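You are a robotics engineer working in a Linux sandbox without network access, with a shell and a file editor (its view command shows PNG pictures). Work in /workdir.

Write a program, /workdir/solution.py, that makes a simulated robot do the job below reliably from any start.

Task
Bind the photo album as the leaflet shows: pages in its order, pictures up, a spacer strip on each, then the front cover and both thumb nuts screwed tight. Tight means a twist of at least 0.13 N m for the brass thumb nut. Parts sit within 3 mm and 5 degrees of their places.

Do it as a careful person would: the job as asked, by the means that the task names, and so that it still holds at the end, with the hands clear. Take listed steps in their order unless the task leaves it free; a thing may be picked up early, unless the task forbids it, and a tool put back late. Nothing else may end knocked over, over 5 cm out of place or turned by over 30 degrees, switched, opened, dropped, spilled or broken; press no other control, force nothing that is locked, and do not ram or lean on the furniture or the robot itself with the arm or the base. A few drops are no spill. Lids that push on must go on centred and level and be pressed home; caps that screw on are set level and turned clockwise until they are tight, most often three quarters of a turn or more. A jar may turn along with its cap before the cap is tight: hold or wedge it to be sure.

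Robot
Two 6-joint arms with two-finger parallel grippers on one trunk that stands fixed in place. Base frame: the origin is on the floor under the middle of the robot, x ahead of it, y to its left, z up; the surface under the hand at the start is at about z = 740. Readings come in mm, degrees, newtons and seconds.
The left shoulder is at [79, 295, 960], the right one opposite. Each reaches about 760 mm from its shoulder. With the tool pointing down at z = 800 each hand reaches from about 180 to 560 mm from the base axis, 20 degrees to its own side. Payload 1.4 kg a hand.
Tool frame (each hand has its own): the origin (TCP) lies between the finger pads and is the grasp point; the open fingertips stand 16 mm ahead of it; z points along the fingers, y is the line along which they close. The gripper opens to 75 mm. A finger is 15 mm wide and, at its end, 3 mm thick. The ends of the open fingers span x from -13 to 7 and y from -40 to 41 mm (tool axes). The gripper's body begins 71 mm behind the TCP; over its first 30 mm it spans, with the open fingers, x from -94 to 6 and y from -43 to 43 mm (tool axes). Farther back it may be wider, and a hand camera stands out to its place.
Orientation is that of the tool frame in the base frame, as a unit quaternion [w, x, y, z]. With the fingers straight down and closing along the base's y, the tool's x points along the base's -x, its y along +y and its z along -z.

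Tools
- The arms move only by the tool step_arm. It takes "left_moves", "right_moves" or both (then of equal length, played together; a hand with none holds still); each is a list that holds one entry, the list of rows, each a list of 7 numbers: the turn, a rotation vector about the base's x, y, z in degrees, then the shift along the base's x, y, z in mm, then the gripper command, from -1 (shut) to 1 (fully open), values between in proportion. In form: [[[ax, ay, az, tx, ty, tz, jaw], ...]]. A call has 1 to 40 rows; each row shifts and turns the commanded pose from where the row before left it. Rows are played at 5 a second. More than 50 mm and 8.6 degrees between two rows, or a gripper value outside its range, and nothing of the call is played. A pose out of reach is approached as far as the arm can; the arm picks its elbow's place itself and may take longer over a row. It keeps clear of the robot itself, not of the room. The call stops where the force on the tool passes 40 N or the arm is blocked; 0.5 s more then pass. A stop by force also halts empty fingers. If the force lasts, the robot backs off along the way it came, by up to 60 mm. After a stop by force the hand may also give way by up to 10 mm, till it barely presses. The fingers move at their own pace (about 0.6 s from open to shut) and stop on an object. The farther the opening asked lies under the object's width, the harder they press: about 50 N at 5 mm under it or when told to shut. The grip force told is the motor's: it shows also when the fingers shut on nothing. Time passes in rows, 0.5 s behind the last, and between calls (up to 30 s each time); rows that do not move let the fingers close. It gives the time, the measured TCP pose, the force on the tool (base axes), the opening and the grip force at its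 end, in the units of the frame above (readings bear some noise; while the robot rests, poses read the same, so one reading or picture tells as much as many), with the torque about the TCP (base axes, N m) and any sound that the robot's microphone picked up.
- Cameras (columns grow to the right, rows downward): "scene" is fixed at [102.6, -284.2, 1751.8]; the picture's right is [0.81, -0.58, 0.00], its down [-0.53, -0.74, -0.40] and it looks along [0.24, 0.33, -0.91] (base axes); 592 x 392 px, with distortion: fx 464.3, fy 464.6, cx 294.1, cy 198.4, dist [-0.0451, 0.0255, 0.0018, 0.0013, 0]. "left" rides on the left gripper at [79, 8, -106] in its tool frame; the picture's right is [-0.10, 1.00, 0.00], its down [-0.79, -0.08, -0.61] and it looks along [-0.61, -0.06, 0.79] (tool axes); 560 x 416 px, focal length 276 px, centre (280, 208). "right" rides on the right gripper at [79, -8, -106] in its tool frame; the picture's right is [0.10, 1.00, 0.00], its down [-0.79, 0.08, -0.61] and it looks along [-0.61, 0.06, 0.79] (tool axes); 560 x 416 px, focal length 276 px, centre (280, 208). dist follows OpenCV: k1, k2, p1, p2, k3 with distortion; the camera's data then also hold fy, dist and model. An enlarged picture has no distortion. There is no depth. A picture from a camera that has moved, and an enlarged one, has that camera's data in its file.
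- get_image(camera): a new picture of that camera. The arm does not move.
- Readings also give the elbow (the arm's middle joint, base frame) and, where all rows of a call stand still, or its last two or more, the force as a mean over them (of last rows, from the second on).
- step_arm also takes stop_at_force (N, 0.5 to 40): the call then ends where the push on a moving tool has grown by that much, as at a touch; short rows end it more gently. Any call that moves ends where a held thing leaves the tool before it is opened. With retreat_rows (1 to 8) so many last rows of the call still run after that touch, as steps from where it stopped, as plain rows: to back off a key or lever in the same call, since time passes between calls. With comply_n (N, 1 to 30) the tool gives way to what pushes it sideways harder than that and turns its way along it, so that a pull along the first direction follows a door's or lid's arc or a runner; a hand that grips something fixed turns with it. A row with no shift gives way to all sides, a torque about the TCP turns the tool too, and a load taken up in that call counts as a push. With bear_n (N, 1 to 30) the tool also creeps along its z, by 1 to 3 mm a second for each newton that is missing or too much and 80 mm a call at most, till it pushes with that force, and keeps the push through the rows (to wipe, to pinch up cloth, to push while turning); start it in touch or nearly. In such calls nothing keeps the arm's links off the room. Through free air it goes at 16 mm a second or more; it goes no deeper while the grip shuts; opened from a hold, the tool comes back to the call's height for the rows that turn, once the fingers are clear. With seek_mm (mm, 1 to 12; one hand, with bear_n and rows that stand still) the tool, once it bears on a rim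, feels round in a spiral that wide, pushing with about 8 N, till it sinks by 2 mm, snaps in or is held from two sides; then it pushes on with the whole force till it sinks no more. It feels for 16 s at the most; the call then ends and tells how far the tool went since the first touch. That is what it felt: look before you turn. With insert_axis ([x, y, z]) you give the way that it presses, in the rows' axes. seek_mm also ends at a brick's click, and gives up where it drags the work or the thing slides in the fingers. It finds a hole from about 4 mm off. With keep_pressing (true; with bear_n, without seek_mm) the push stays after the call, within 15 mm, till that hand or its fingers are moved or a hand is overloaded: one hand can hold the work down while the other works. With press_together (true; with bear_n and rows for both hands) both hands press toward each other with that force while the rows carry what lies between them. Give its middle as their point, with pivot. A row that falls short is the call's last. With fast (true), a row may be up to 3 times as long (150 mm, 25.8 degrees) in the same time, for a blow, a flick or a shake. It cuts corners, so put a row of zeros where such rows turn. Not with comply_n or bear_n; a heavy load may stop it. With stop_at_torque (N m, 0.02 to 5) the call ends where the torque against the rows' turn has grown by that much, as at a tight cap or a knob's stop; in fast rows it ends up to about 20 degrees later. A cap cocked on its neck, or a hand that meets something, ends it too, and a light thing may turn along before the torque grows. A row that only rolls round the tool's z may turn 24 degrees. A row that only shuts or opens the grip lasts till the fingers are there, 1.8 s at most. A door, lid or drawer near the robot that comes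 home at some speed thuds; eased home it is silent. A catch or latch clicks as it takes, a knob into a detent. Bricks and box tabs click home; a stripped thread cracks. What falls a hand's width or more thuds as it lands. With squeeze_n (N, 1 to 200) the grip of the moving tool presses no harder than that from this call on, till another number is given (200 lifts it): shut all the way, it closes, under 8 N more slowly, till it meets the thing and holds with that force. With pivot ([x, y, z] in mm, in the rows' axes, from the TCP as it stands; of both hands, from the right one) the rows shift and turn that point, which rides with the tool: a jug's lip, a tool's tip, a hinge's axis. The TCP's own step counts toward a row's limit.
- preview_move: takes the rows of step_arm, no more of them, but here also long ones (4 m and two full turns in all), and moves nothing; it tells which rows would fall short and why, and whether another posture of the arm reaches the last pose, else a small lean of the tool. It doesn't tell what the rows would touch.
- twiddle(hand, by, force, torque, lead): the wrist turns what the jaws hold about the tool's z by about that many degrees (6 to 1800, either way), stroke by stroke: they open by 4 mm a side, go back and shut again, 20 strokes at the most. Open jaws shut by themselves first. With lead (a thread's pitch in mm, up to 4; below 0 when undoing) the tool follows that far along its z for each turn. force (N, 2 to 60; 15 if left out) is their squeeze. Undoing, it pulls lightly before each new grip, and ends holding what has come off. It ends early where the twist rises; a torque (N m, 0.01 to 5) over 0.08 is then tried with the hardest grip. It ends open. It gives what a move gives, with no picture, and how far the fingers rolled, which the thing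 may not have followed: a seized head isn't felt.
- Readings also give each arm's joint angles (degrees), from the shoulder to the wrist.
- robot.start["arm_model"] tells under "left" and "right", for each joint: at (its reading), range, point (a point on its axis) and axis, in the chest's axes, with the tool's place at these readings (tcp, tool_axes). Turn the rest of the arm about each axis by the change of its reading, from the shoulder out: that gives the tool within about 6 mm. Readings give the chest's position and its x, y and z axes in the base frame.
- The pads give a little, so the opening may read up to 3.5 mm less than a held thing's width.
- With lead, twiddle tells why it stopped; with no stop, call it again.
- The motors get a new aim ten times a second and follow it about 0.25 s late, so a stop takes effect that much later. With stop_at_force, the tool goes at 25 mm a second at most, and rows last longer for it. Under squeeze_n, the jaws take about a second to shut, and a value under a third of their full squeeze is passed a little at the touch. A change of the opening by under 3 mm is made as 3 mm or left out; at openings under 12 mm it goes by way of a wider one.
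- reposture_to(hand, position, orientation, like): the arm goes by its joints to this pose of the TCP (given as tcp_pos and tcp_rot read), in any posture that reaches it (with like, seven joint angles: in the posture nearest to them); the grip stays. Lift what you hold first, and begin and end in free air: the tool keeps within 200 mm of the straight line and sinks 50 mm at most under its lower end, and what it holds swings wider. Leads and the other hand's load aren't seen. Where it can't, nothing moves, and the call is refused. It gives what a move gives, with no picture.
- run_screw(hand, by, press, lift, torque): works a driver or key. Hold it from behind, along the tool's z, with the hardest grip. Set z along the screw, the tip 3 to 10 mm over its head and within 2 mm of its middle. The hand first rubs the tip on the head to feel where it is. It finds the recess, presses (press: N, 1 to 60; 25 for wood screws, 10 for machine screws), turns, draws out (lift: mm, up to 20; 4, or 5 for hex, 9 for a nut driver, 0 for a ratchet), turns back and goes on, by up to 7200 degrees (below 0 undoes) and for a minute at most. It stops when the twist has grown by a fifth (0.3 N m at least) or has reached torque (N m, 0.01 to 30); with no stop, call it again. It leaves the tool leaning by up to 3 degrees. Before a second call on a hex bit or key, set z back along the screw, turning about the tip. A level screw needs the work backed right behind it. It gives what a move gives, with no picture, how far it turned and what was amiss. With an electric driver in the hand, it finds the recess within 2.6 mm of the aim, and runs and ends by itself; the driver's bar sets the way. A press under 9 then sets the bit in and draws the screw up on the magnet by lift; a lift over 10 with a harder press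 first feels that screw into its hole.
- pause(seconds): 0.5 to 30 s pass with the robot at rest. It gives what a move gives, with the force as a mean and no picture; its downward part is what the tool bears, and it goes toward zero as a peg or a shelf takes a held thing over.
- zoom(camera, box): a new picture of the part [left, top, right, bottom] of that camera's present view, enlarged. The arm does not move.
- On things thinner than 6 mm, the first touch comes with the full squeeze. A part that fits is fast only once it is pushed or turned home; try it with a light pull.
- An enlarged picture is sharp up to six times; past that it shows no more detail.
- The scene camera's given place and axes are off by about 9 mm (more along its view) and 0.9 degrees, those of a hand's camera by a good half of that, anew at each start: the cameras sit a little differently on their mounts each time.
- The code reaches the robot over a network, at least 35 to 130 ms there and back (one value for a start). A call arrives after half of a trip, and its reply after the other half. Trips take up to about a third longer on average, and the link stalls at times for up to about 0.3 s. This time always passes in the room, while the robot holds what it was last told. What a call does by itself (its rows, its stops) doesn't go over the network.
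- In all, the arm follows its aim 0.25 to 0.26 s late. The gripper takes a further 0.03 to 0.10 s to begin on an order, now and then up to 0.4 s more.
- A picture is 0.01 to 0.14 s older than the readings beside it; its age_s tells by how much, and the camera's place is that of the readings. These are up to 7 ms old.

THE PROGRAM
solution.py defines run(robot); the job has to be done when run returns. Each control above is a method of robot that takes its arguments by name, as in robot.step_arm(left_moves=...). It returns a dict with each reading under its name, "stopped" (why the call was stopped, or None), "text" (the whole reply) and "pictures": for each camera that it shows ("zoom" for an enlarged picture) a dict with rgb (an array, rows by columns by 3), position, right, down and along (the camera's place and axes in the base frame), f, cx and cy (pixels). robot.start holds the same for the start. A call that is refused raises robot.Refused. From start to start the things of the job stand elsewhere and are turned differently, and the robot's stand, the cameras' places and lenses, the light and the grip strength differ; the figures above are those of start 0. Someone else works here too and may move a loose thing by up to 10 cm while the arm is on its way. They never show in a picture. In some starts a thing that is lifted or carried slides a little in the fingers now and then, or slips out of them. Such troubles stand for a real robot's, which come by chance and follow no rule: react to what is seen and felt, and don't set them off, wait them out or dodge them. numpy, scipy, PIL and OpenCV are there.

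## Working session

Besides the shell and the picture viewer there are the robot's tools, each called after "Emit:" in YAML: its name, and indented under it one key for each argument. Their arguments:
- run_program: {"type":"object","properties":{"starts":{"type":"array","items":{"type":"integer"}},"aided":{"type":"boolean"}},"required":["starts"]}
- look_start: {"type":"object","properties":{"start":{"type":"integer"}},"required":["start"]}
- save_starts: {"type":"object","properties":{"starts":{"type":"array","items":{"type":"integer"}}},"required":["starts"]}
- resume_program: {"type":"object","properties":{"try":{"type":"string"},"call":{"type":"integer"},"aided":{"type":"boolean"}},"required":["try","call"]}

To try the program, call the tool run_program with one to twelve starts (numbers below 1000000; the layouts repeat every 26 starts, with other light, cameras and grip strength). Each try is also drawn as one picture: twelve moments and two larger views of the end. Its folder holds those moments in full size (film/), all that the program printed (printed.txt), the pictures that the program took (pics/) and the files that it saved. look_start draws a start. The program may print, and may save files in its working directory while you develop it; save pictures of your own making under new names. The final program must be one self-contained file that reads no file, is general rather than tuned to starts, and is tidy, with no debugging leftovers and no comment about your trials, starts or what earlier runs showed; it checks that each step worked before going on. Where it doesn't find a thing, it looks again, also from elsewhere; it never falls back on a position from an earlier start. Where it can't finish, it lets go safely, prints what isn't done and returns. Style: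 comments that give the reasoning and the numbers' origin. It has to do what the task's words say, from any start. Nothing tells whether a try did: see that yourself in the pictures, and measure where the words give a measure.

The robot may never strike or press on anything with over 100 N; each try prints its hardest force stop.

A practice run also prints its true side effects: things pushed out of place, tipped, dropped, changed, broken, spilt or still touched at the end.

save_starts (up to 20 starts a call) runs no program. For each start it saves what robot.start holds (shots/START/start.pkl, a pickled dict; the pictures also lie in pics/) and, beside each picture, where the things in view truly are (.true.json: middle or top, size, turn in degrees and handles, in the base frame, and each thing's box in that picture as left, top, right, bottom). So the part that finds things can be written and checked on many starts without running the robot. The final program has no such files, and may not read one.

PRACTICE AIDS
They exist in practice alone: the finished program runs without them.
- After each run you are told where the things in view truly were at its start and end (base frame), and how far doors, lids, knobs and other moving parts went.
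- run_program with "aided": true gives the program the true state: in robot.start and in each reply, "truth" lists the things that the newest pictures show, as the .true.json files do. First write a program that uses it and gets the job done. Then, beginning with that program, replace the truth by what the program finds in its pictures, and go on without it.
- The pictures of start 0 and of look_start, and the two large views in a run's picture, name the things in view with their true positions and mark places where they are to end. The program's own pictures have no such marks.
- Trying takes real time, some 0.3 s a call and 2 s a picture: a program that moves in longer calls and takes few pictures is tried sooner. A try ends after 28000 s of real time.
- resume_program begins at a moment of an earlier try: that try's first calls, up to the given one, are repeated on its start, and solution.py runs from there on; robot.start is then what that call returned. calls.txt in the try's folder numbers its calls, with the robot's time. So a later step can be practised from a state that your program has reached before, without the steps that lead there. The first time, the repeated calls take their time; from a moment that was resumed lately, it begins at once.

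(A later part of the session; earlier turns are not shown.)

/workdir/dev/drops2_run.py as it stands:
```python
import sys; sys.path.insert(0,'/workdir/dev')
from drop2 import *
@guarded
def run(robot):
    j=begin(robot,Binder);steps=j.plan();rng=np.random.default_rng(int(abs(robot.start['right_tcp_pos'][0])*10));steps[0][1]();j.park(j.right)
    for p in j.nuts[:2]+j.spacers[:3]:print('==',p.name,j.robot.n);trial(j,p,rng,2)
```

```bash
cd /workdir && cp solution.py dev/drops2_run.py; cp sol_047.py solution.py; for r in 058_start2 058_start3; do dev/E $r | grep -v "0 looks"; done
```

```text
## 058_start2
== thumb nut 71
RESULT held 20
DROP thumb nut .47 [-94 24 868]
truth ([-88,12,753],101,0)
Looking again,as the thumb nut is no longer where it was.
RESULT held 20
DROP thumb nut .44 [-78 34 852]
truth ([-76,18,754],96,0)
RESULT held 20
== thumb nut 129
RESULT held 20
DROP thumb nut .26 [-77 128 862]
truth ([-67,107,754],82,0)
RESULT held 20
DROP thumb nut .49 [-39 82 906]
truth ([-33,115,755],105,0)
Looking again,as the thumb nut is no longer where it was.
Looking again,as the thumb nut is no longer where it was.
Looking again,as the thumb nut is no longer where it was.
Looking again,as the thumb nut is no longer where it was.
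  looks
RESULT FAIL the thumb nut gets lost again and again []
truth ([-33,115,757],105,0)
== spacer strip 247
RESULT held 19
DROP spacer strip .96 [-2 61 858]
truth ([7,79,754],-90,0)
Trying again,as the left hand has no reach or no room for a grip.
Trying again,as the left hand has no reach or no room for a grip.
RESULT FAIL the left hand has no reach or no room for a grip ['insist','take','take_spacer','choose']
truth ([27,238,766],-90,0)
== spacer strip 276
RESULT held 19
DROP spacer strip .32 [-48 125 863]
truth ([-44,115,764],-103,12)
RESULT held 19
DROP spacer strip .32 [-19 136 869]
truth ([-36,86,761],87,154)
RESULT held 19
== spacer strip 359
RESULT held 19
DROP spacer strip .82 [.86 82 852]
truth ([-36,82,761],97,151)
Trying again,as the left hand has no reach or no room for a grip.
Trying again,as the left hand has no reach or no room for a grip.
RESULT FAIL the left hand has no reach or no room for a grip ['insist','take','take_spacer','choose']
truth ([13,77,763],-91,29)
## 058_start3
== thumb nut 70
RESULT held 20
DROP thumb nut .21 [-72 31 857]
truth ([-92,28,757],-95,0)
Looking again,as the thumb nut is no longer where it was.
RESULT held 20
DROP thumb nut .44 [-95 27 853]
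truth ([-111,22,756],-109,0)
RESULT held 21
== thumb nut 132
RESULT held 21
DROP thumb nut .89 [13 77 868]
truth ([-1,75,797],86,0)
Looking again,as the thumb nut is no longer where it was.
Looking again,as the thumb nut is no longer where it was.
Looking again,as the thumb nut is no longer where it was.
Looking again,as the thumb nut is no longer where it was.
Looking again,as the thumb nut is no longer where it was.
  looks
RESULT FAIL the thumb nut gets lost again and again []
truth ([-1,75,798],86,0)
== spacer strip 244
RESULT held 19
DROP spacer strip .36 [-54 204 830]
truth ([-78,210,768],-89,0)
RESULT held 19
DROP spacer strip .32 [-23 189 851]
truth ([-46,177,766],-67,17)
Trying again,as the left hand has no reach or no room for a grip.
Trying again,as the left hand has no reach or no room for a grip.
RESULT FAIL the left hand has no reach or no room for a grip ['insist','take','take_spacer','choose']
truth ([-45,176,766],-67,17)
== spacer strip 290
Looking again,as the spacer strip is no longer where it was.
RESULT held .0
DROP spacer strip .07 [-31 163 787]
truth ([-47,185,764],-75,8)
RESULT held 19
DROP spacer strip .54 [20 86 890]
truth ([7,102,767],95,149)
Trying again,as the left arm stopped: stopped in row 6 (left hand): the force on the tool passed its limit at 42 N (the readings are from after the st
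Trying again,as the left arm stopped: stopped in row 8 (left hand): the force on the tool passed its limit at 42 N (the readings are from after the st
RESULT FAIL the left arm stopped: stopped in row 7 (left hand): the force on the tool passed its limit at 41 N (the readings are from after the stop);
truth ([8,99,762],95,171)
== spacer strip 421
RESULT held 19
DROP spacer strip .36 [36 133 879]
truth ([9,99,762],95,171)
RESULT held 19
DROP spacer strip .01 [31 136 777]
truth ([10,96,762],94,138)
RESULT held 19
! hangs 13
! hangs 13
! hangs None
! hangs 12
! hangs 14
! hangs 13
! hangs 13
! hangs 12
RESULT FAIL the spacer strip does not lie in its place on the posts ['put','lay_spacer','bed']
truth ([9,94,756],89,180)
```

```bash
cd /workdir; grep -E "SNAP|^==|force" runs/058_start3/log.txt | cut -c1-60 | tr '\n' ';'; echo; grep -E "SNAP" runs/058_start2/log.txt | tr '\n' ';'; echo; awk '$1>=140 && $1<=175' runs/058_start3/fits.txt | grep nut | sed -E 's/ +/ /g' | cut -c1-110 | head -8;  awk '$1>=165 && $1<=200' runs/058_start2/fits.txt | grep nut | sed -E 's/ +/ /g' | cut -c1-110 | head -8; grep -A12 "DROP spacer strip 0.54" runs/058_start3/log.txt | cut -c1-330; grep -i stop runs/058_start3/calls.txt | head
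```

```text
== thumb nut 70;SNAP e83 83;SNAP e112 112;== thumb nut 132;SNAP e146 146;== spacer strip 244;SNAP e257 257;SNAP e276 276;== spacer strip 290;SNAP e326 326;SNAP e361 361;  grip miss [-0.51 -2.94 10.51]  grip miss [-0.27 -2.69 10.5;Trying again, as the left arm stopped: stopped in row 6 (lef;  grip miss [ 3.09 -3.7  10.54]  grip miss [ 3.16 -3.83 10.5;Trying again, as the left arm stopped: stopped in row 8 (lef;  grip miss [ 0.79 -2.38 10.18]  grip miss [ 0.83 -2.59 10.3;RESULT FAIL the left arm stopped: stopped in row 7 (left han;== spacer strip 421;SNAP e437 437;SNAP e465 465;
SNAP e86 86;SNAP e111 111;SNAP e143 143;SNAP e160 160;SNAP e260 260;SNAP e289 289;SNAP e306 306;SNAP e372 372;
140 107 ['thumb nut'] [0.94] [-0.08 -1.23 0.19 0. 0. -0. ]
149 109 ['thumb nut'] [0.72] [ 1.1 -0.39 -0.01 0. -0. -0. ]
150 110 ['thumb nut'] [0.7] [-0.99 -0.39 -0.12 -0.18 -0.06 0. ]
154 112 ['thumb nut'] [0.26] [-8.18 1.27 -0.13 0.03 -0.02 -0. ]
157 114 ['thumb nut'] [0.63] [ 1.93 -0.53 -0.01 -0.01 0.01 0. ]
158 115 ['thumb nut'] [0.63] [-0.35 -0.04 -0.12 0.03 -0.02 -0. ]
161 117 ['thumb nut'] [0.33] [-4.39 3.5 -0.08 -0.01 0.02 0. ]
164 119 ['thumb nut'] [0.67] [ 0.5 -0.55 -0. -0.02 0. 0. ]
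167 111 ['thumb nut'] [0.32] [-10.91 -3.09 -0.31 0.07 -0.11 0. ]
170 113 ['thumb nut'] [0.48] [ 5.42 1.83 4.39 -0.01 0.02 -0. ]
171 114 ['thumb nut'] [0.58] [ 0.32 0.12 -0.22 -0.16 0.38 -0.05]
171 115 ['thumb nut'] [0.26] [-0.1 4.09 -0.01 -0.01 -0.01 0. ]
171 116 ['thumb nut'] [0.] [ 0.1 -0.19 0.02 0. 0. 0. ]
171 117 ['thumb nut'] [0.] [0. 0. 0. 0. 0. 0.]
171 118 ['thumb nut'] [0.07] [-0.54 -0.46 -0. 0. -0. 0. ]
171 119 ['thumb nut'] [0.26] [ 1.85 -0.93 -0.01 0. -0. -0. ]
DROP spacer strip 0.54 [ 20.54  86.09 890.1 ]
truth ([7.0, 102.0, 767.0], 95.0, 149)
SNAP e361 361
Looking again, as dropped.
spot spacer strip [-34.13 167.12 757.82] 60 0.74
  grip miss [-0.51 -2.94 10.51]  grip miss [-0.27 -2.69 10.55]  grip miss [-0.   -2.45 10.18]  grip miss [ 0.29 -2.29  9.93]  grip miss [ 0.71 -1.79  9.62]  grip miss [ 1.25 -1.4   9.16]! short ['stopped in row 6 (left hand): the force on the tool passed its limit at 42 N (the readings are from after the stop); the commanded pos
Trying again, as the left arm stopped: stopped in row 6 (left hand): the force on the tool passed its limit at 42 N (the readings are from after the stop); the commanded pose is now the measured one.
  grip miss [ 3.09 -3.7  10.54]  grip miss [ 3.16 -3.83 10.57]  grip miss [ 3.3  -3.31  9.67]  grip miss [ 3.5  -2.65  9.13]  grip miss [ 3.68 -2.14  8.08]  grip miss [ 3.81 -1.69  7.14]! short ['stopped in row 8 (left hand): the force on the tool passed its limit at 42 N (the readings are from after the stop); the commanded pos
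Trying again, as the left arm stopped: stopped in row 8 (left hand): the force on the tool passed its limit at 42 N (the readings are from after the stop); the commanded pose is now the measured one.
  grip miss [ 0.79 -2.38 10.18]  grip miss [ 0.83 -2.59 10.33]  grip miss [ 0.92 -2.76 10.78]  grip miss [ 1.51 -1.92  9.62]  grip miss [ 1.92 -1.32  8.75]  grip miss [ 2.21 -0.98  8.18]! short ['stopped in row 7 (left hand): the force on the tool passed its limit at 41 N (the readings are from after the stop); the commanded pos
RESULT FAIL the left arm stopped: stopped in row 7 (left hand): the force on the tool passed its limit at 41 N (the readings are from after the stop); the commanded pose is now the measured one ['insist', 'take', 'take_spacer', 'take_lying', 'do']
truth ([8.0, 99.0, 762.0], 95.0, 171)
== spacer strip 421
```

```bash
cd /workdir; ls; ls src dev; wc -l src/* solution.py sol_047.py; cmp solution.py sol_047.py && echo same
```

```text
dev
mont.py
pics
runs
shots
sol_047.py
solution.py
src
src_042
src_046
start0
v
dev:
D
E
L
R
S
__pycache__
ba.py
ba2.py
base.py
build.py
cal.py
cal2.py
cases
drop.py
drop2.py
drops2_run.py
drops_run.py
dry.py
dry2.py
ed.py
fd.py
fd1.py
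fd2.py
fd3.py
full.py
harness.py
hs.py
kin.py
lib.py
meas.py
mk2.py
mkcases.py
nutx.py
off.py
offn.sh
offs.py
offv.py
ortho.py
pinch_exp.py
plot.py
poses.pkl
ps.py
resume_run.py
t.py
vis0.py

src:
a_geom.py
b_kit.py
c_vision.py
d_arm.py
doc.txt
e_find.py
f_rig.py
g_survey.py
h_take.py
i_stack.py
j_fall.py
k_nuts.py
    87 src/a_geom.py
   129 src/b_kit.py
   241 src/c_vision.py
   188 src/d_arm.py
    10 src/doc.txt
   112 src/e_find.py
   354 src/f_rig.py
   146 src/g_survey.py
   160 src/h_take.py
   225 src/i_stack.py
   309 src/j_fall.py
   236 src/k_nuts.py
  1861 solution.py
  1861 sol_047.py
  5919 total
same
```

```bash
cd /workdir; cat src/doc.txt src/a_geom.py src/b_kit.py src/c_vision.py
```

```text
"""Bind the photo album: five pages with a spacer strip on each, the front cover, two thumb nuts.

1. Both hands look round. Models of the kit are fitted to the edges in their pictures; this
   finds the board, the parts and the leaflet's order, and shows how the arms' readings err.
2. The right hand brings the sheets, the left one the strips and nuts. While one hand threads
   a part onto the posts, the other one's camera watches, and then sees that it lies home.
3. The left hand turns each nut down till it takes the twist that is asked for.

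Units are mm, degrees, N and N m.
"""
import itertools
from contextlib import suppress
from functools import partial

import cv2
import numpy as np
from numpy.linalg import inv
from scipy.optimize import differential_evolution, least_squares, linear_sum_assignment, linprog
from scipy.spatial.distance import cdist
from scipy.spatial.transform import Rotation


# ---------------------------------------------------------------- rigid motions
# Poses are 4 x 4 matrices in mm; angles are in degrees throughout.

def pose(p=(0, 0, 0), R=None):
    T = np.eye(4)
    T[:3, 3] = p
    if R is not None:
        T[:3, :3] = R[:3, :3]
    return T


def shift(x=0.0, y=0.0, z=0.0):
    return pose((x, y, z))


def turn(x=0.0, y=0.0, z=0.0):
    """The turn by this rotation vector."""
    return pose(R=cv2.Rodrigues(np.radians(np.array([x, y, z], float)))[0])


def from_axes(p, axes):
    """A pose from three told axes, which are rounded and so not quite square."""
    return pose(p, Rotation.from_matrix(np.array(axes, float).T).as_matrix())


def triad(a, b):
    """Square axes (also stacks of them): the first is the unit vector a, the second square to b."""
    b = unit(np.cross(a, b))
    return np.stack([a, b, np.cross(a, b)], -1)


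def motion(d):
    """The pose with shift d[:3] and rotation vector d[3:]."""
    return pose(d[:3], turn(*d[3:]))


def about(point, R):
    """The turn R about a point."""
    return pose(point - R[:3, :3] @ point, R)


def apply(T, X):
    return np.asarray(X, float) @ T[:3, :3].T + T[:3, 3]


def gap(A, B):
    """Shift and turn that lead from pose B to pose A (also for stacks of poses)."""
    R = A[..., :3, :3] @ np.swapaxes(B[..., :3, :3], -1, -2)
    return np.concatenate([A[..., :3, 3] - B[..., :3, 3],
                           Rotation.from_matrix(R).as_rotvec(degrees=True)], -1)


def norm(v):
    return np.linalg.norm(v, axis=-1)


def unit(v):
    v = np.asarray(v, float)
    return v / np.maximum(norm(v), 1e-9)[..., None]


def heading_of(T):
    return np.degrees(np.arctan2(T[1, 0], T[0, 0]))


def level_motion(A, B):
    """The shift and turn on the level that bring pose B nearest to pose A."""
    return shift(*A[:2, 3]) @ turn(z=heading_of(A @ inv(B))) @ shift(*-B[:2, 3])


def corners(x, y, z):
    return np.array(list(itertools.product(x, y, z)), float)


DOWN = turn(y=180)      # the tool with its fingers straight down


# ---------------------------------------------------------------- the kit
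# Sizes of the kit in mm, measured in enlarged pictures. Everything is reckoned in the
# board's frame: origin on the floor under the middle of the jig, y from the racks toward
# the posts, z up. Where the board and the loose parts are is found anew in the pictures.

TABLE_Z, MAT_Z, RAIL_Z, JIG_Z = 740.0, 747.0, 759.0, 782.0
POST_X, POST_RADIUS, POST_HEIGHT, HOLE_RADIUS = 33.1, 2.9, 37.0, 3.8
NUT_RADIUS, NUT_HEIGHT = 10.85, 11.0
THREAD = 9.7        # the length of the posts' thread; they are a little thicker below it
SLOTS = list(itertools.product((45, -105), (-195, -265, -335)))     # x, y of the racks
RAILS = ((20, 105, 275), (-115, 190, 275))                          # x, from y, to y

COLOURS = dict(wood=(215, 175, 120), mat=(135, 135, 135), blue=(75, 98, 145),
               brown=(115, 78, 53), white=(220, 216, 200), brass=(200, 160, 50),
               navy=(40, 55, 90), pink=(200, 125, 140), yellow=(190, 165, 42),
               green=(90, 150, 68), orange=(195, 103, 37), purple=(115, 78, 152))
GLARE = (255, 250, 200)             # brass that mirrors the lamp
PAGE_COLOURS = ("green", "orange", "pink", "purple", "yellow")

# Logarithms of R, G, B -> brightness and two hue values, which shade leaves nearly alone.
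MIX = np.array([[0.3, 2, 1], [0.5, -2, 1], [0.2, 0, -2]], np.float32)


def tone(rgb):
    return np.log(np.asarray(rgb, np.float32) + 12) @ MIX


class Body:
    """A rigid thing of boxes and upright cylinders; holes go through its first box."""

    def __init__(self, name, T, colour="wood", thickness=0.0, width=None):
        self.name, self.T, self.colour, self.thickness = name, T, colour, thickness
        self.width = width or thickness         # between the fingers
        self.boxes, self.rods, self.holes, self.rings = [], [], [], []

    def box(self, x, y, z, colour=None):
        span = np.sort(np.array([x, y, z], float), axis=1).T
        self.boxes.append((span, tone(COLOURS[colour or self.colour])))
        return self

    def punch(self):
        self.holes = [np.array([-POST_X, 0]), np.array([POST_X, 0])]
        self.rings = [(x, z, HOLE_RADIUS) for x in (-POST_X, POST_X) for z in (0, self.thickness)]
        return self

    def distance(self, X):
        """How far points are from the boxes round its pieces (< 0: inside)."""
        spans = np.array(self.spans())
        beyond = abs(apply(inv(self.T), X)[..., None, :] - spans.mean(1)) - np.ptp(spans, axis=1) / 2
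        return (norm(np.maximum(beyond, 0)) + np.minimum(beyond.max(-1), 0)).min(-1)

    def spans(self):
        """Boxes round all its pieces."""
        return [span for span, _ in self.boxes] + [
            np.array([[x - r, -r, 0], [x + r, r, top]]) for x, top, r in self.rods]


def make_board():
    board = Body("board", np.eye(4)).box((-190, 130), (-385, 295), (TABLE_Z, 746))
    board.box((-185, 125), (-380, 290), (746, MAT_Z), "mat")
    board.box((-61, 61), (-83, 83), (MAT_Z, JIG_Z))
    for i, j in itertools.product((-1, 1), repeat=2):       # the jig's corner brackets
        board.box((53.5 * i, 60.4 * i), (59.4 * j, 75.5 * j), (JIG_Z, 785))
        board.box((37.4 * i, 60.4 * i), (75.5 * j, 82.4 * j), (JIG_Z, 785))
    for (x, y0, y1), i in itertools.product(RAILS, (-1, 1)):
        board.box((x + 31 * i, x + 39 * i), (y0, y1), (MAT_Z, RAIL_Z))
    for x, y in SLOTS:
        board.box((x - 45, x + 45), (y - 14, y + 14), (MAT_Z, 751))
        for j in (-1, 1):
            board.box((x - 20, x + 20), (y + 1.5 * j, y + 9.5 * j), (751, 769))
    return board


# Sheets and strips have their origin on the underside, midway between the holes. Those
# of card have rounded edges, so their outlines show as if they began 0.5 mm higher.

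def make_sheet(colour, T):
    if colour == "navy":
        cover = Body("front cover", T, colour, 3).box((-53, 53), (-139, 11), (0, 3))
        return cover.box((-23.7, 23.7), (-117, -35.5), (3, 3.1), "white").punch()      # with its label
    page = Body(colour + " page", T, colour, 1.7).box((-53, 53), (-139, 11), (0.5, 1.7))
    return page.box((-45, 45), (-127, -18), (1.7, 4.6), "white").punch()


def make_spacer(T):
    return Body("spacer strip", T, "brown", 3, 20).box((-53, 53), (-10, 10), (0.5, 3)).punch()


def make_nut(T):
    nut = Body("thumb nut", T, "brass", NUT_HEIGHT, 2 * NUT_RADIUS)
    nut.rods = [(0, NUT_HEIGHT, NUT_RADIUS)]
    nut.rings = [(0, 0, NUT_RADIUS), (0, NUT_HEIGHT, NUT_RADIUS), (0, NUT_HEIGHT, 3.2)]
    return nut


def make_album():
    """The back cover in the jig; its origin is on its top, midway between the posts."""
    album = Body("back cover", shift(0, 64, JIG_Z + 3), "blue").box((-53, 53), (-139, 11), (-3, 0))
    album.rods = [(x, POST_HEIGHT - 1, POST_RADIUS) for x in (-POST_X, POST_X)]
    album.rings = [(x, POST_HEIGHT, 2.1) for x in (-POST_X, POST_X)]    # the chamfered tips
    return album


def leaflet_pose(x, y, z, heading):
    """The leaflet leans back by 30 degrees on its stand; its origin is its lower edge's middle."""
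    return shift(x, y, z) @ turn(z=heading) @ turn(y=30)


def make_leaflet(T):
    return Body("leaflet", T, "white").box((0, 3), (-210, 210), (0, 297))       # an A3 sheet


def make_trunk():
    """In the robot's frame: its plinth, 2 cm larger for the readings' error, its mast, and side limits."""
    trunk = Body("trunk", np.eye(4)).box((-300, 180), (-475, 475), (0, 864)).box((-300, 100), (-150, 150), (0, 1600))
    return trunk.box((-300, 900), (620, 900), (0, 1600)).box((-300, 900), (-900, -700), (0, 1600))


def hand_shape(opening):
    """Convex pieces of the hand in the tool's frame: the two fingers, the rail, the wrist."""
    pieces = [corners((-94, 6), (-43, 43), (-65, -82)), corners((-73, -15), (-29, 29), (-82, -195)),
              corners((-84, 2), (-opening / 2 - 5, opening / 2 + 5), (-58, -65))]
    sections = ((16, -6, 3), (-2, -21, 7), (-30, -41, 13), (-50, -70, 29), (-66, -86, 30))
    for side, (near, far) in itertools.product((-1, 1), zip(sections, sections[1:])):
        pieces.append(np.vstack([corners((back, 5), side * (opening / 2 + np.array([0, thick])), [z])
                                 for z, back, thick in (near, far)]))
    return pieces


# ---------------------------------------------------------------- fitting things to pictures
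# The outlines of the modelled things are drawn into a picture, the nearest true edges are
# looked up across them, and cameras or things are moved till both agree.

class View:
    """The place of a camera, shared by all pictures taken from there."""

    def __init__(self, T):
        self.T = T


class Picture:
    def __init__(self, data, view):
        self.rgb, self.view, self.f = data["rgb"], view, data["f"]
        self.centre = np.array([data["cx"], data["cy"]]) - 0.5
        self.size = np.array(self.rgb.shape[1::-1])
        self.hidden = np.zeros(self.rgb.shape[:2], np.uint8)
        self.ignored = []       # bodies whose outlines are not looked for in it
        self.slopes = {}

    def project(self, X):
        x = apply(inv(self.view.T), X)
        return self.f * x[..., :2] / np.maximum(x[..., 2:], 1e-3) + self.centre

    def rays(self, u):
        x = (np.asarray(u, float) - self.centre) / self.f
        return unit(np.concatenate([x, np.ones_like(x[..., :1])], -1) @ self.view.T[:3, :3].T)

    def on_level(self, u, z):
        """Where the rays through these pixels meet the height z."""
        d, eye = self.rays(u), self.view.T[:3, 3]
        return eye + d * (z - eye[2]) / d[..., 2:]

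    def hide(self, pieces, margin):
        """Blank out convex pieces of the robot, grown by the margin in mm."""
        for X in pieces:
            depth = apply(inv(self.view.T), X)[:, 2]
            if depth.min() > 5:
                hull = cv2.convexHull(np.clip(self.project(X), -2e4, 2e4).astype(np.int32))
                cv2.fillConvexPoly(self.hidden, hull, 1)
                width = min(400, int(2 * margin * self.f / depth.mean()) + 3)
                cv2.polylines(self.hidden, [hull], True, 1, width)

    def shows(self, u):
        inside = ((u > 3) & (u < self.size - 4)).all(-1)
        at = np.where(inside[..., None], u, 0).astype(int)
        return inside & (self.hidden[at[..., 1], at[..., 0]] == 0)

    def edge_strength(self, u, normal, change, blur):
        """How much the pixels u (points x tries) look like edges with this change of tone."""
        if blur not in self.slopes:
            rgb = self.rgb.astype(np.float32)
            soft = cv2.GaussianBlur(rgb, (0, 0), blur)
            # Scaled so that a step reads as its relative height, whatever the blur.
            scale = 0.31 * np.hypot(blur, 1) / (cv2.GaussianBlur(rgb, (0, 0), 3 * blur + 3) + 12)
            self.slopes[blur] = [(cv2.Sobel(soft, -1, a, 1 - a) * scale).astype(np.float32) @ MIX
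                                 for a in (1, 0)]
        gx, gy = (cv2.remap(g, u.astype(np.float32), None, cv2.INTER_LINEAR) for g in self.slopes[blur])
        g = gx * normal[:, None, :1] + gy * normal[:, None, 1:]
        # Which side is brighter depends on the light; which way the hue changes does not.
        bright, hue = abs(g[..., 0]), (g[..., 1:] * unit(change[:, None, 1:])).sum(-1)
        return np.where(changes_hue(change)[:, None], np.maximum(0, 0.6 * hue + 0.8 * bright), bright)


def changes_hue(change):
    return norm(change[:, 1:]) > 0.3


def cast(bodies, eye, rays):
    """Distance and tone of what each ray meets first."""
    nearest = np.full(len(rays), 1e5)
    tones = np.tile(tone(COLOURS["wood"]), (len(rays), 1))
    for body in bodies:
        o, d = apply(inv(body.T), eye), rays @ body.T[:3, :3] + 1e-12
        for k, (span, colour) in enumerate(body.boxes):
            a, b = ((span - o)[:, :, None] / d.T)
            enter, leave = np.minimum(a, b).max(0), np.maximum(a, b).min(0)
            hit = (enter < leave) & (enter > 0) & (enter < nearest)
            for hole in body.holes if k == 0 and hit.any() else ():
                hit &= np.maximum(*(norm(o[:2] + t[:, None] * d[:, :2] - hole)
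                                    for t in (enter, leave))) > HOLE_RADIUS
            nearest[hit], tones[hit] = enter[hit], colour
        for x, top, r in body.rods:
            across, flat = o[:2] - (x, 0), (d[:, :2] ** 2).sum(1)
            middle = -(d[:, :2] @ across) / flat
            half = np.sqrt(np.maximum(middle ** 2 - (across @ across - r * r) / flat, 0))
            a, b = -o[2] / d[:, 2], (top - o[2]) / d[:, 2]
            enter = np.maximum(middle - half, np.minimum(a, b))
            hit = (enter < np.minimum(middle + half, np.maximum(a, b))) & (enter > 0) & (enter < nearest)
            nearest[hit], tones[hit] = enter[hit], tone(COLOURS["brass"])
    return nearest, tones


def outline(body, eye, f):
    """Points, about 7 pixels apart, on the edges that face the eye, with tangents and votes.

    Posts, nuts and holes have few points, yet they are what has to meet: these get more votes.
    """
    o, points, tangents = apply(inv(body.T), eye), [], []

    def line(p, q, pixels=7):
        n = int(norm(q - p) * f / norm(o - np.clip(o, p, q)) / pixels) + 1
        points.append(p + (q - p) * ((np.arange(n) + 0.5) / n)[:, None])
        tangents.append(np.broadcast_to((q - p) / norm(q - p), (n, 3)))

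    for span, _ in body.boxes:
        facing = np.array([o < span[0], o > span[1]])
        for k, i, j in itertools.product(range(3), (0, 1), (0, 1)):
            a, b = (k + 1) % 3, (k + 2) % 3
            if (facing[i, a] or facing[j, b]) and span[1, k] - span[0, k] > 5:
                ends = span.copy()
                ends[:, a], ends[:, b] = span[i, a], span[j, b]
                line(*ends)
    straight = sum(map(len, points))
    for x, top, r in body.rods:
        v = unit(o[:2] - (x, 0))
        for side in (-r, r):
            foot = np.array([x - side * v[1], side * v[0], 0])
            line(foot, foot + (0, 0, top), 4)
    for x, z, r in body.rings:
        a = np.linspace(0, 2 * np.pi, int(1.5 * r * f / norm(o - (x, 0, z))) + 6, endpoint=False)
        points.append(np.c_[x + r * np.cos(a), r * np.sin(a), np.full_like(a, z)])
        tangents.append(np.c_[-np.sin(a), np.cos(a), 0 * a])
    votes = np.where(np.arange(sum(map(len, points))) < straight, 1, 10 if body.rods else 4)
    return apply(body.T, np.vstack(points)), np.vstack(tangents) @ body.T[:3, :3].T, votes


class Edges:
    """The points of some bodies' outlines that a picture should show."""

    def __init__(self, picture, bodies, scene):
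        eye = picture.view.T[:3, 3]
        lines = [outline(body, eye, picture.f) for body in bodies]
        owner = np.repeat(np.arange(len(bodies)), [len(X) for X, *_ in lines])
        X, tangent, votes = map(np.concatenate, zip(*lines))
        shown = picture.shows(picture.project(X)) & np.array([b not in picture.ignored for b in bodies])[owner]
        X, tangent, owner = X[shown], tangent[shown], owner[shown]
        u = picture.project(X)
        normal = unit(picture.project(X + 0.1 * tangent) - u)[:, ::-1] * (-1, 1)
        depth, tones = cast(bodies + [body for body in scene if body not in bodies], eye,
                            picture.rays(np.vstack([u, u + 0.7 * normal, u - 0.7 * normal])))
        _, ahead, behind = np.split(tones, 3)
        seen = depth[:len(u)] > norm(X - eye) - 0.4
        self.picture, self.X, self.u, self.owner = picture, X[seen], u[seen], owner[seen]
        self.normal, self.change = normal[seen].astype(np.float32), (ahead - behind)[seen]
        self.telling = changes_hue(self.change)
        self.votes = np.where(self.telling, votes[shown][seen], 1)

    def flow(self, freedom, bodies):
        """Pixels that each point moves by for one spread of each of the freedom's six ways."""
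        moved = np.array([body in freedom.things for body in bodies], float)[self.owner]
        sign = moved - (self.picture.view in freedom.things)
        step = 1e-3 * sign[:, None, None] * freedom.speeds(self.X)
        return (self.picture.project(self.X[:, None] + step) - self.u[:, None]) / 1e-3

    def candidates(self, reach):
        """Offsets along the normals at which the picture has edges, and their weights."""
        s = np.arange(-reach - 1.0, reach + 2)
        g = self.picture.edge_strength(self.u[:, None] + s[:, None] * self.normal[:, None],
                                       self.normal, self.change, 1.2)
        a, b, c = g[:, :-2], g[:, 1:-1], g[:, 2:]
        weight = np.where((b >= a) & (b > c) & (b > 0.1), np.minimum(b / 0.6, 1), 0)
        return (s[1:-1] + 0.5 * (a - c) / np.minimum(a - 2 * b + c, -1e-6),
                weight * np.where(self.telling, 1, 0.4)[:, None])


class Freedom:
    """Things that may be off together: by about `spread` along and about a frame's axes."""

    def __init__(self, things, spread, frame=None):
        self.things = things if isinstance(things, list) else [things]
        self.spread = np.array(spread, float)
        self.frame = self.things[0].T if frame is None else frame
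        self.used = np.zeros(6)

    def speeds(self, X):
        axes = self.frame[:3, :3].T
        swing = np.radians(np.cross(axes, (X - self.frame[:3, 3])[:, None]))
        return np.concatenate([np.broadcast_to(axes, swing.shape), swing], 1) * self.spread[:, None]

    def move(self, x):
        step = self.frame @ motion(self.spread * x) @ inv(self.frame)
        self.used, self.frame = self.used + x, step @ self.frame
        for thing in self.things:
            thing.T = step @ thing.T


def search(edges, freedom, bodies):
    """Try thousands of places within the freedom, from a blurred picture to the sharp one."""
    rng = np.random.default_rng(0)
    some = rng.permutation(np.flatnonzero(edges.telling))[:250]
    flow = edges.flow(freedom, bodies)[some]
    power, ways = np.linalg.eigh(np.einsum("nia,nja->ij", flow, flow) / len(some))
    pixels = np.sqrt(np.maximum(power, 1e-9))
    tries = np.vstack([np.zeros(6), rng.normal(size=(3000, 6))])
    for blur in (5, 3, 3, 2, 1.2):
        if blur <= max(norm(pixels), 2):
            u = edges.u[some, None] + tries @ flow
            strength = edges.picture.edge_strength(u, edges.normal[some], edges.change[some], blur)
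            score = np.average(np.minimum(strength, 0.6), 0, edges.votes[some]) - 0.002 * (tries ** 2).sum(1)
            best = tries[np.argsort(-score)[:25]]
            scatter = (rng.normal(size=(1250, 6)) * np.minimum(0.6, 0.7 * blur / pixels)) @ ways.T
            tries = np.vstack([best, np.repeat(best, 50, 0) + scatter])
    freedom.move(tries[0])


def fit(pictures, bodies, freedoms, scene, coarse=True):
    """Move what is free till the bodies' outlines lie on the pictures' edges.

    With `coarse`, the first freedom is searched in the first picture beforehand. Returns
    for each body the share of its visible outline that found an edge (0 if it is unseen).
    """
    if coarse:
        edges = Edges(pictures[0], [b for b in bodies if b in freedoms[0].things] or bodies, scene)
        if edges.telling.sum() > 10:
            search(edges, freedoms[0], [b for b in bodies if b in freedoms[0].things] or bodies)
    for widths in ((4, 3, 2, 1.5), (1.5, 1, 0.8, 0.8)):
        sets = [e for e in (Edges(picture, bodies, scene) for picture in pictures) if len(e.u)]
        if not sets:
            return np.zeros(len(bodies))
        A = np.vstack([np.hstack([np.einsum("nia,na->ni", e.flow(freedom, bodies), e.normal)
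                                  for freedom in freedoms]) for e in sets])
        offsets, weights = (np.vstack(part) for part in
                            zip(*(e.candidates(int(2 * widths[0] + 1)) for e in sets)))
        used = np.concatenate([freedom.used for freedom in freedoms])
        x, rows, votes = np.zeros(len(used)), np.arange(len(A)), np.concatenate([e.votes for e in sets])
        for width in np.repeat(widths, 3):
            pull = weights / (1 + ((offsets - (A @ x)[:, None]) / width) ** 2) ** 2
            choice = pull.argmax(1)
            # Neighbouring points err alike, so each counts as if it were good to 1.5 pixels.
            weight, offset = votes * pull[rows, choice] / 1.5 ** 2, offsets[rows, choice]
            x = np.linalg.solve((A.T * weight) @ A + np.eye(len(x)), (A.T * weight) @ offset - used)
        for freedom, part in zip(freedoms, x.reshape(-1, 6)):
            freedom.move(part)
    for picture in pictures:
        picture.slopes.clear()      # they take much memory
    owner, telling = (np.concatenate([getattr(e, key) for e in sets]) for key in ("owner", "telling"))
    found = telling & (weight > 0) & (abs(offset - A @ x) < 1.3)
    return np.bincount(owner, found, len(bodies)) / (np.bincount(owner, telling, len(bodies)) + 4)
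```

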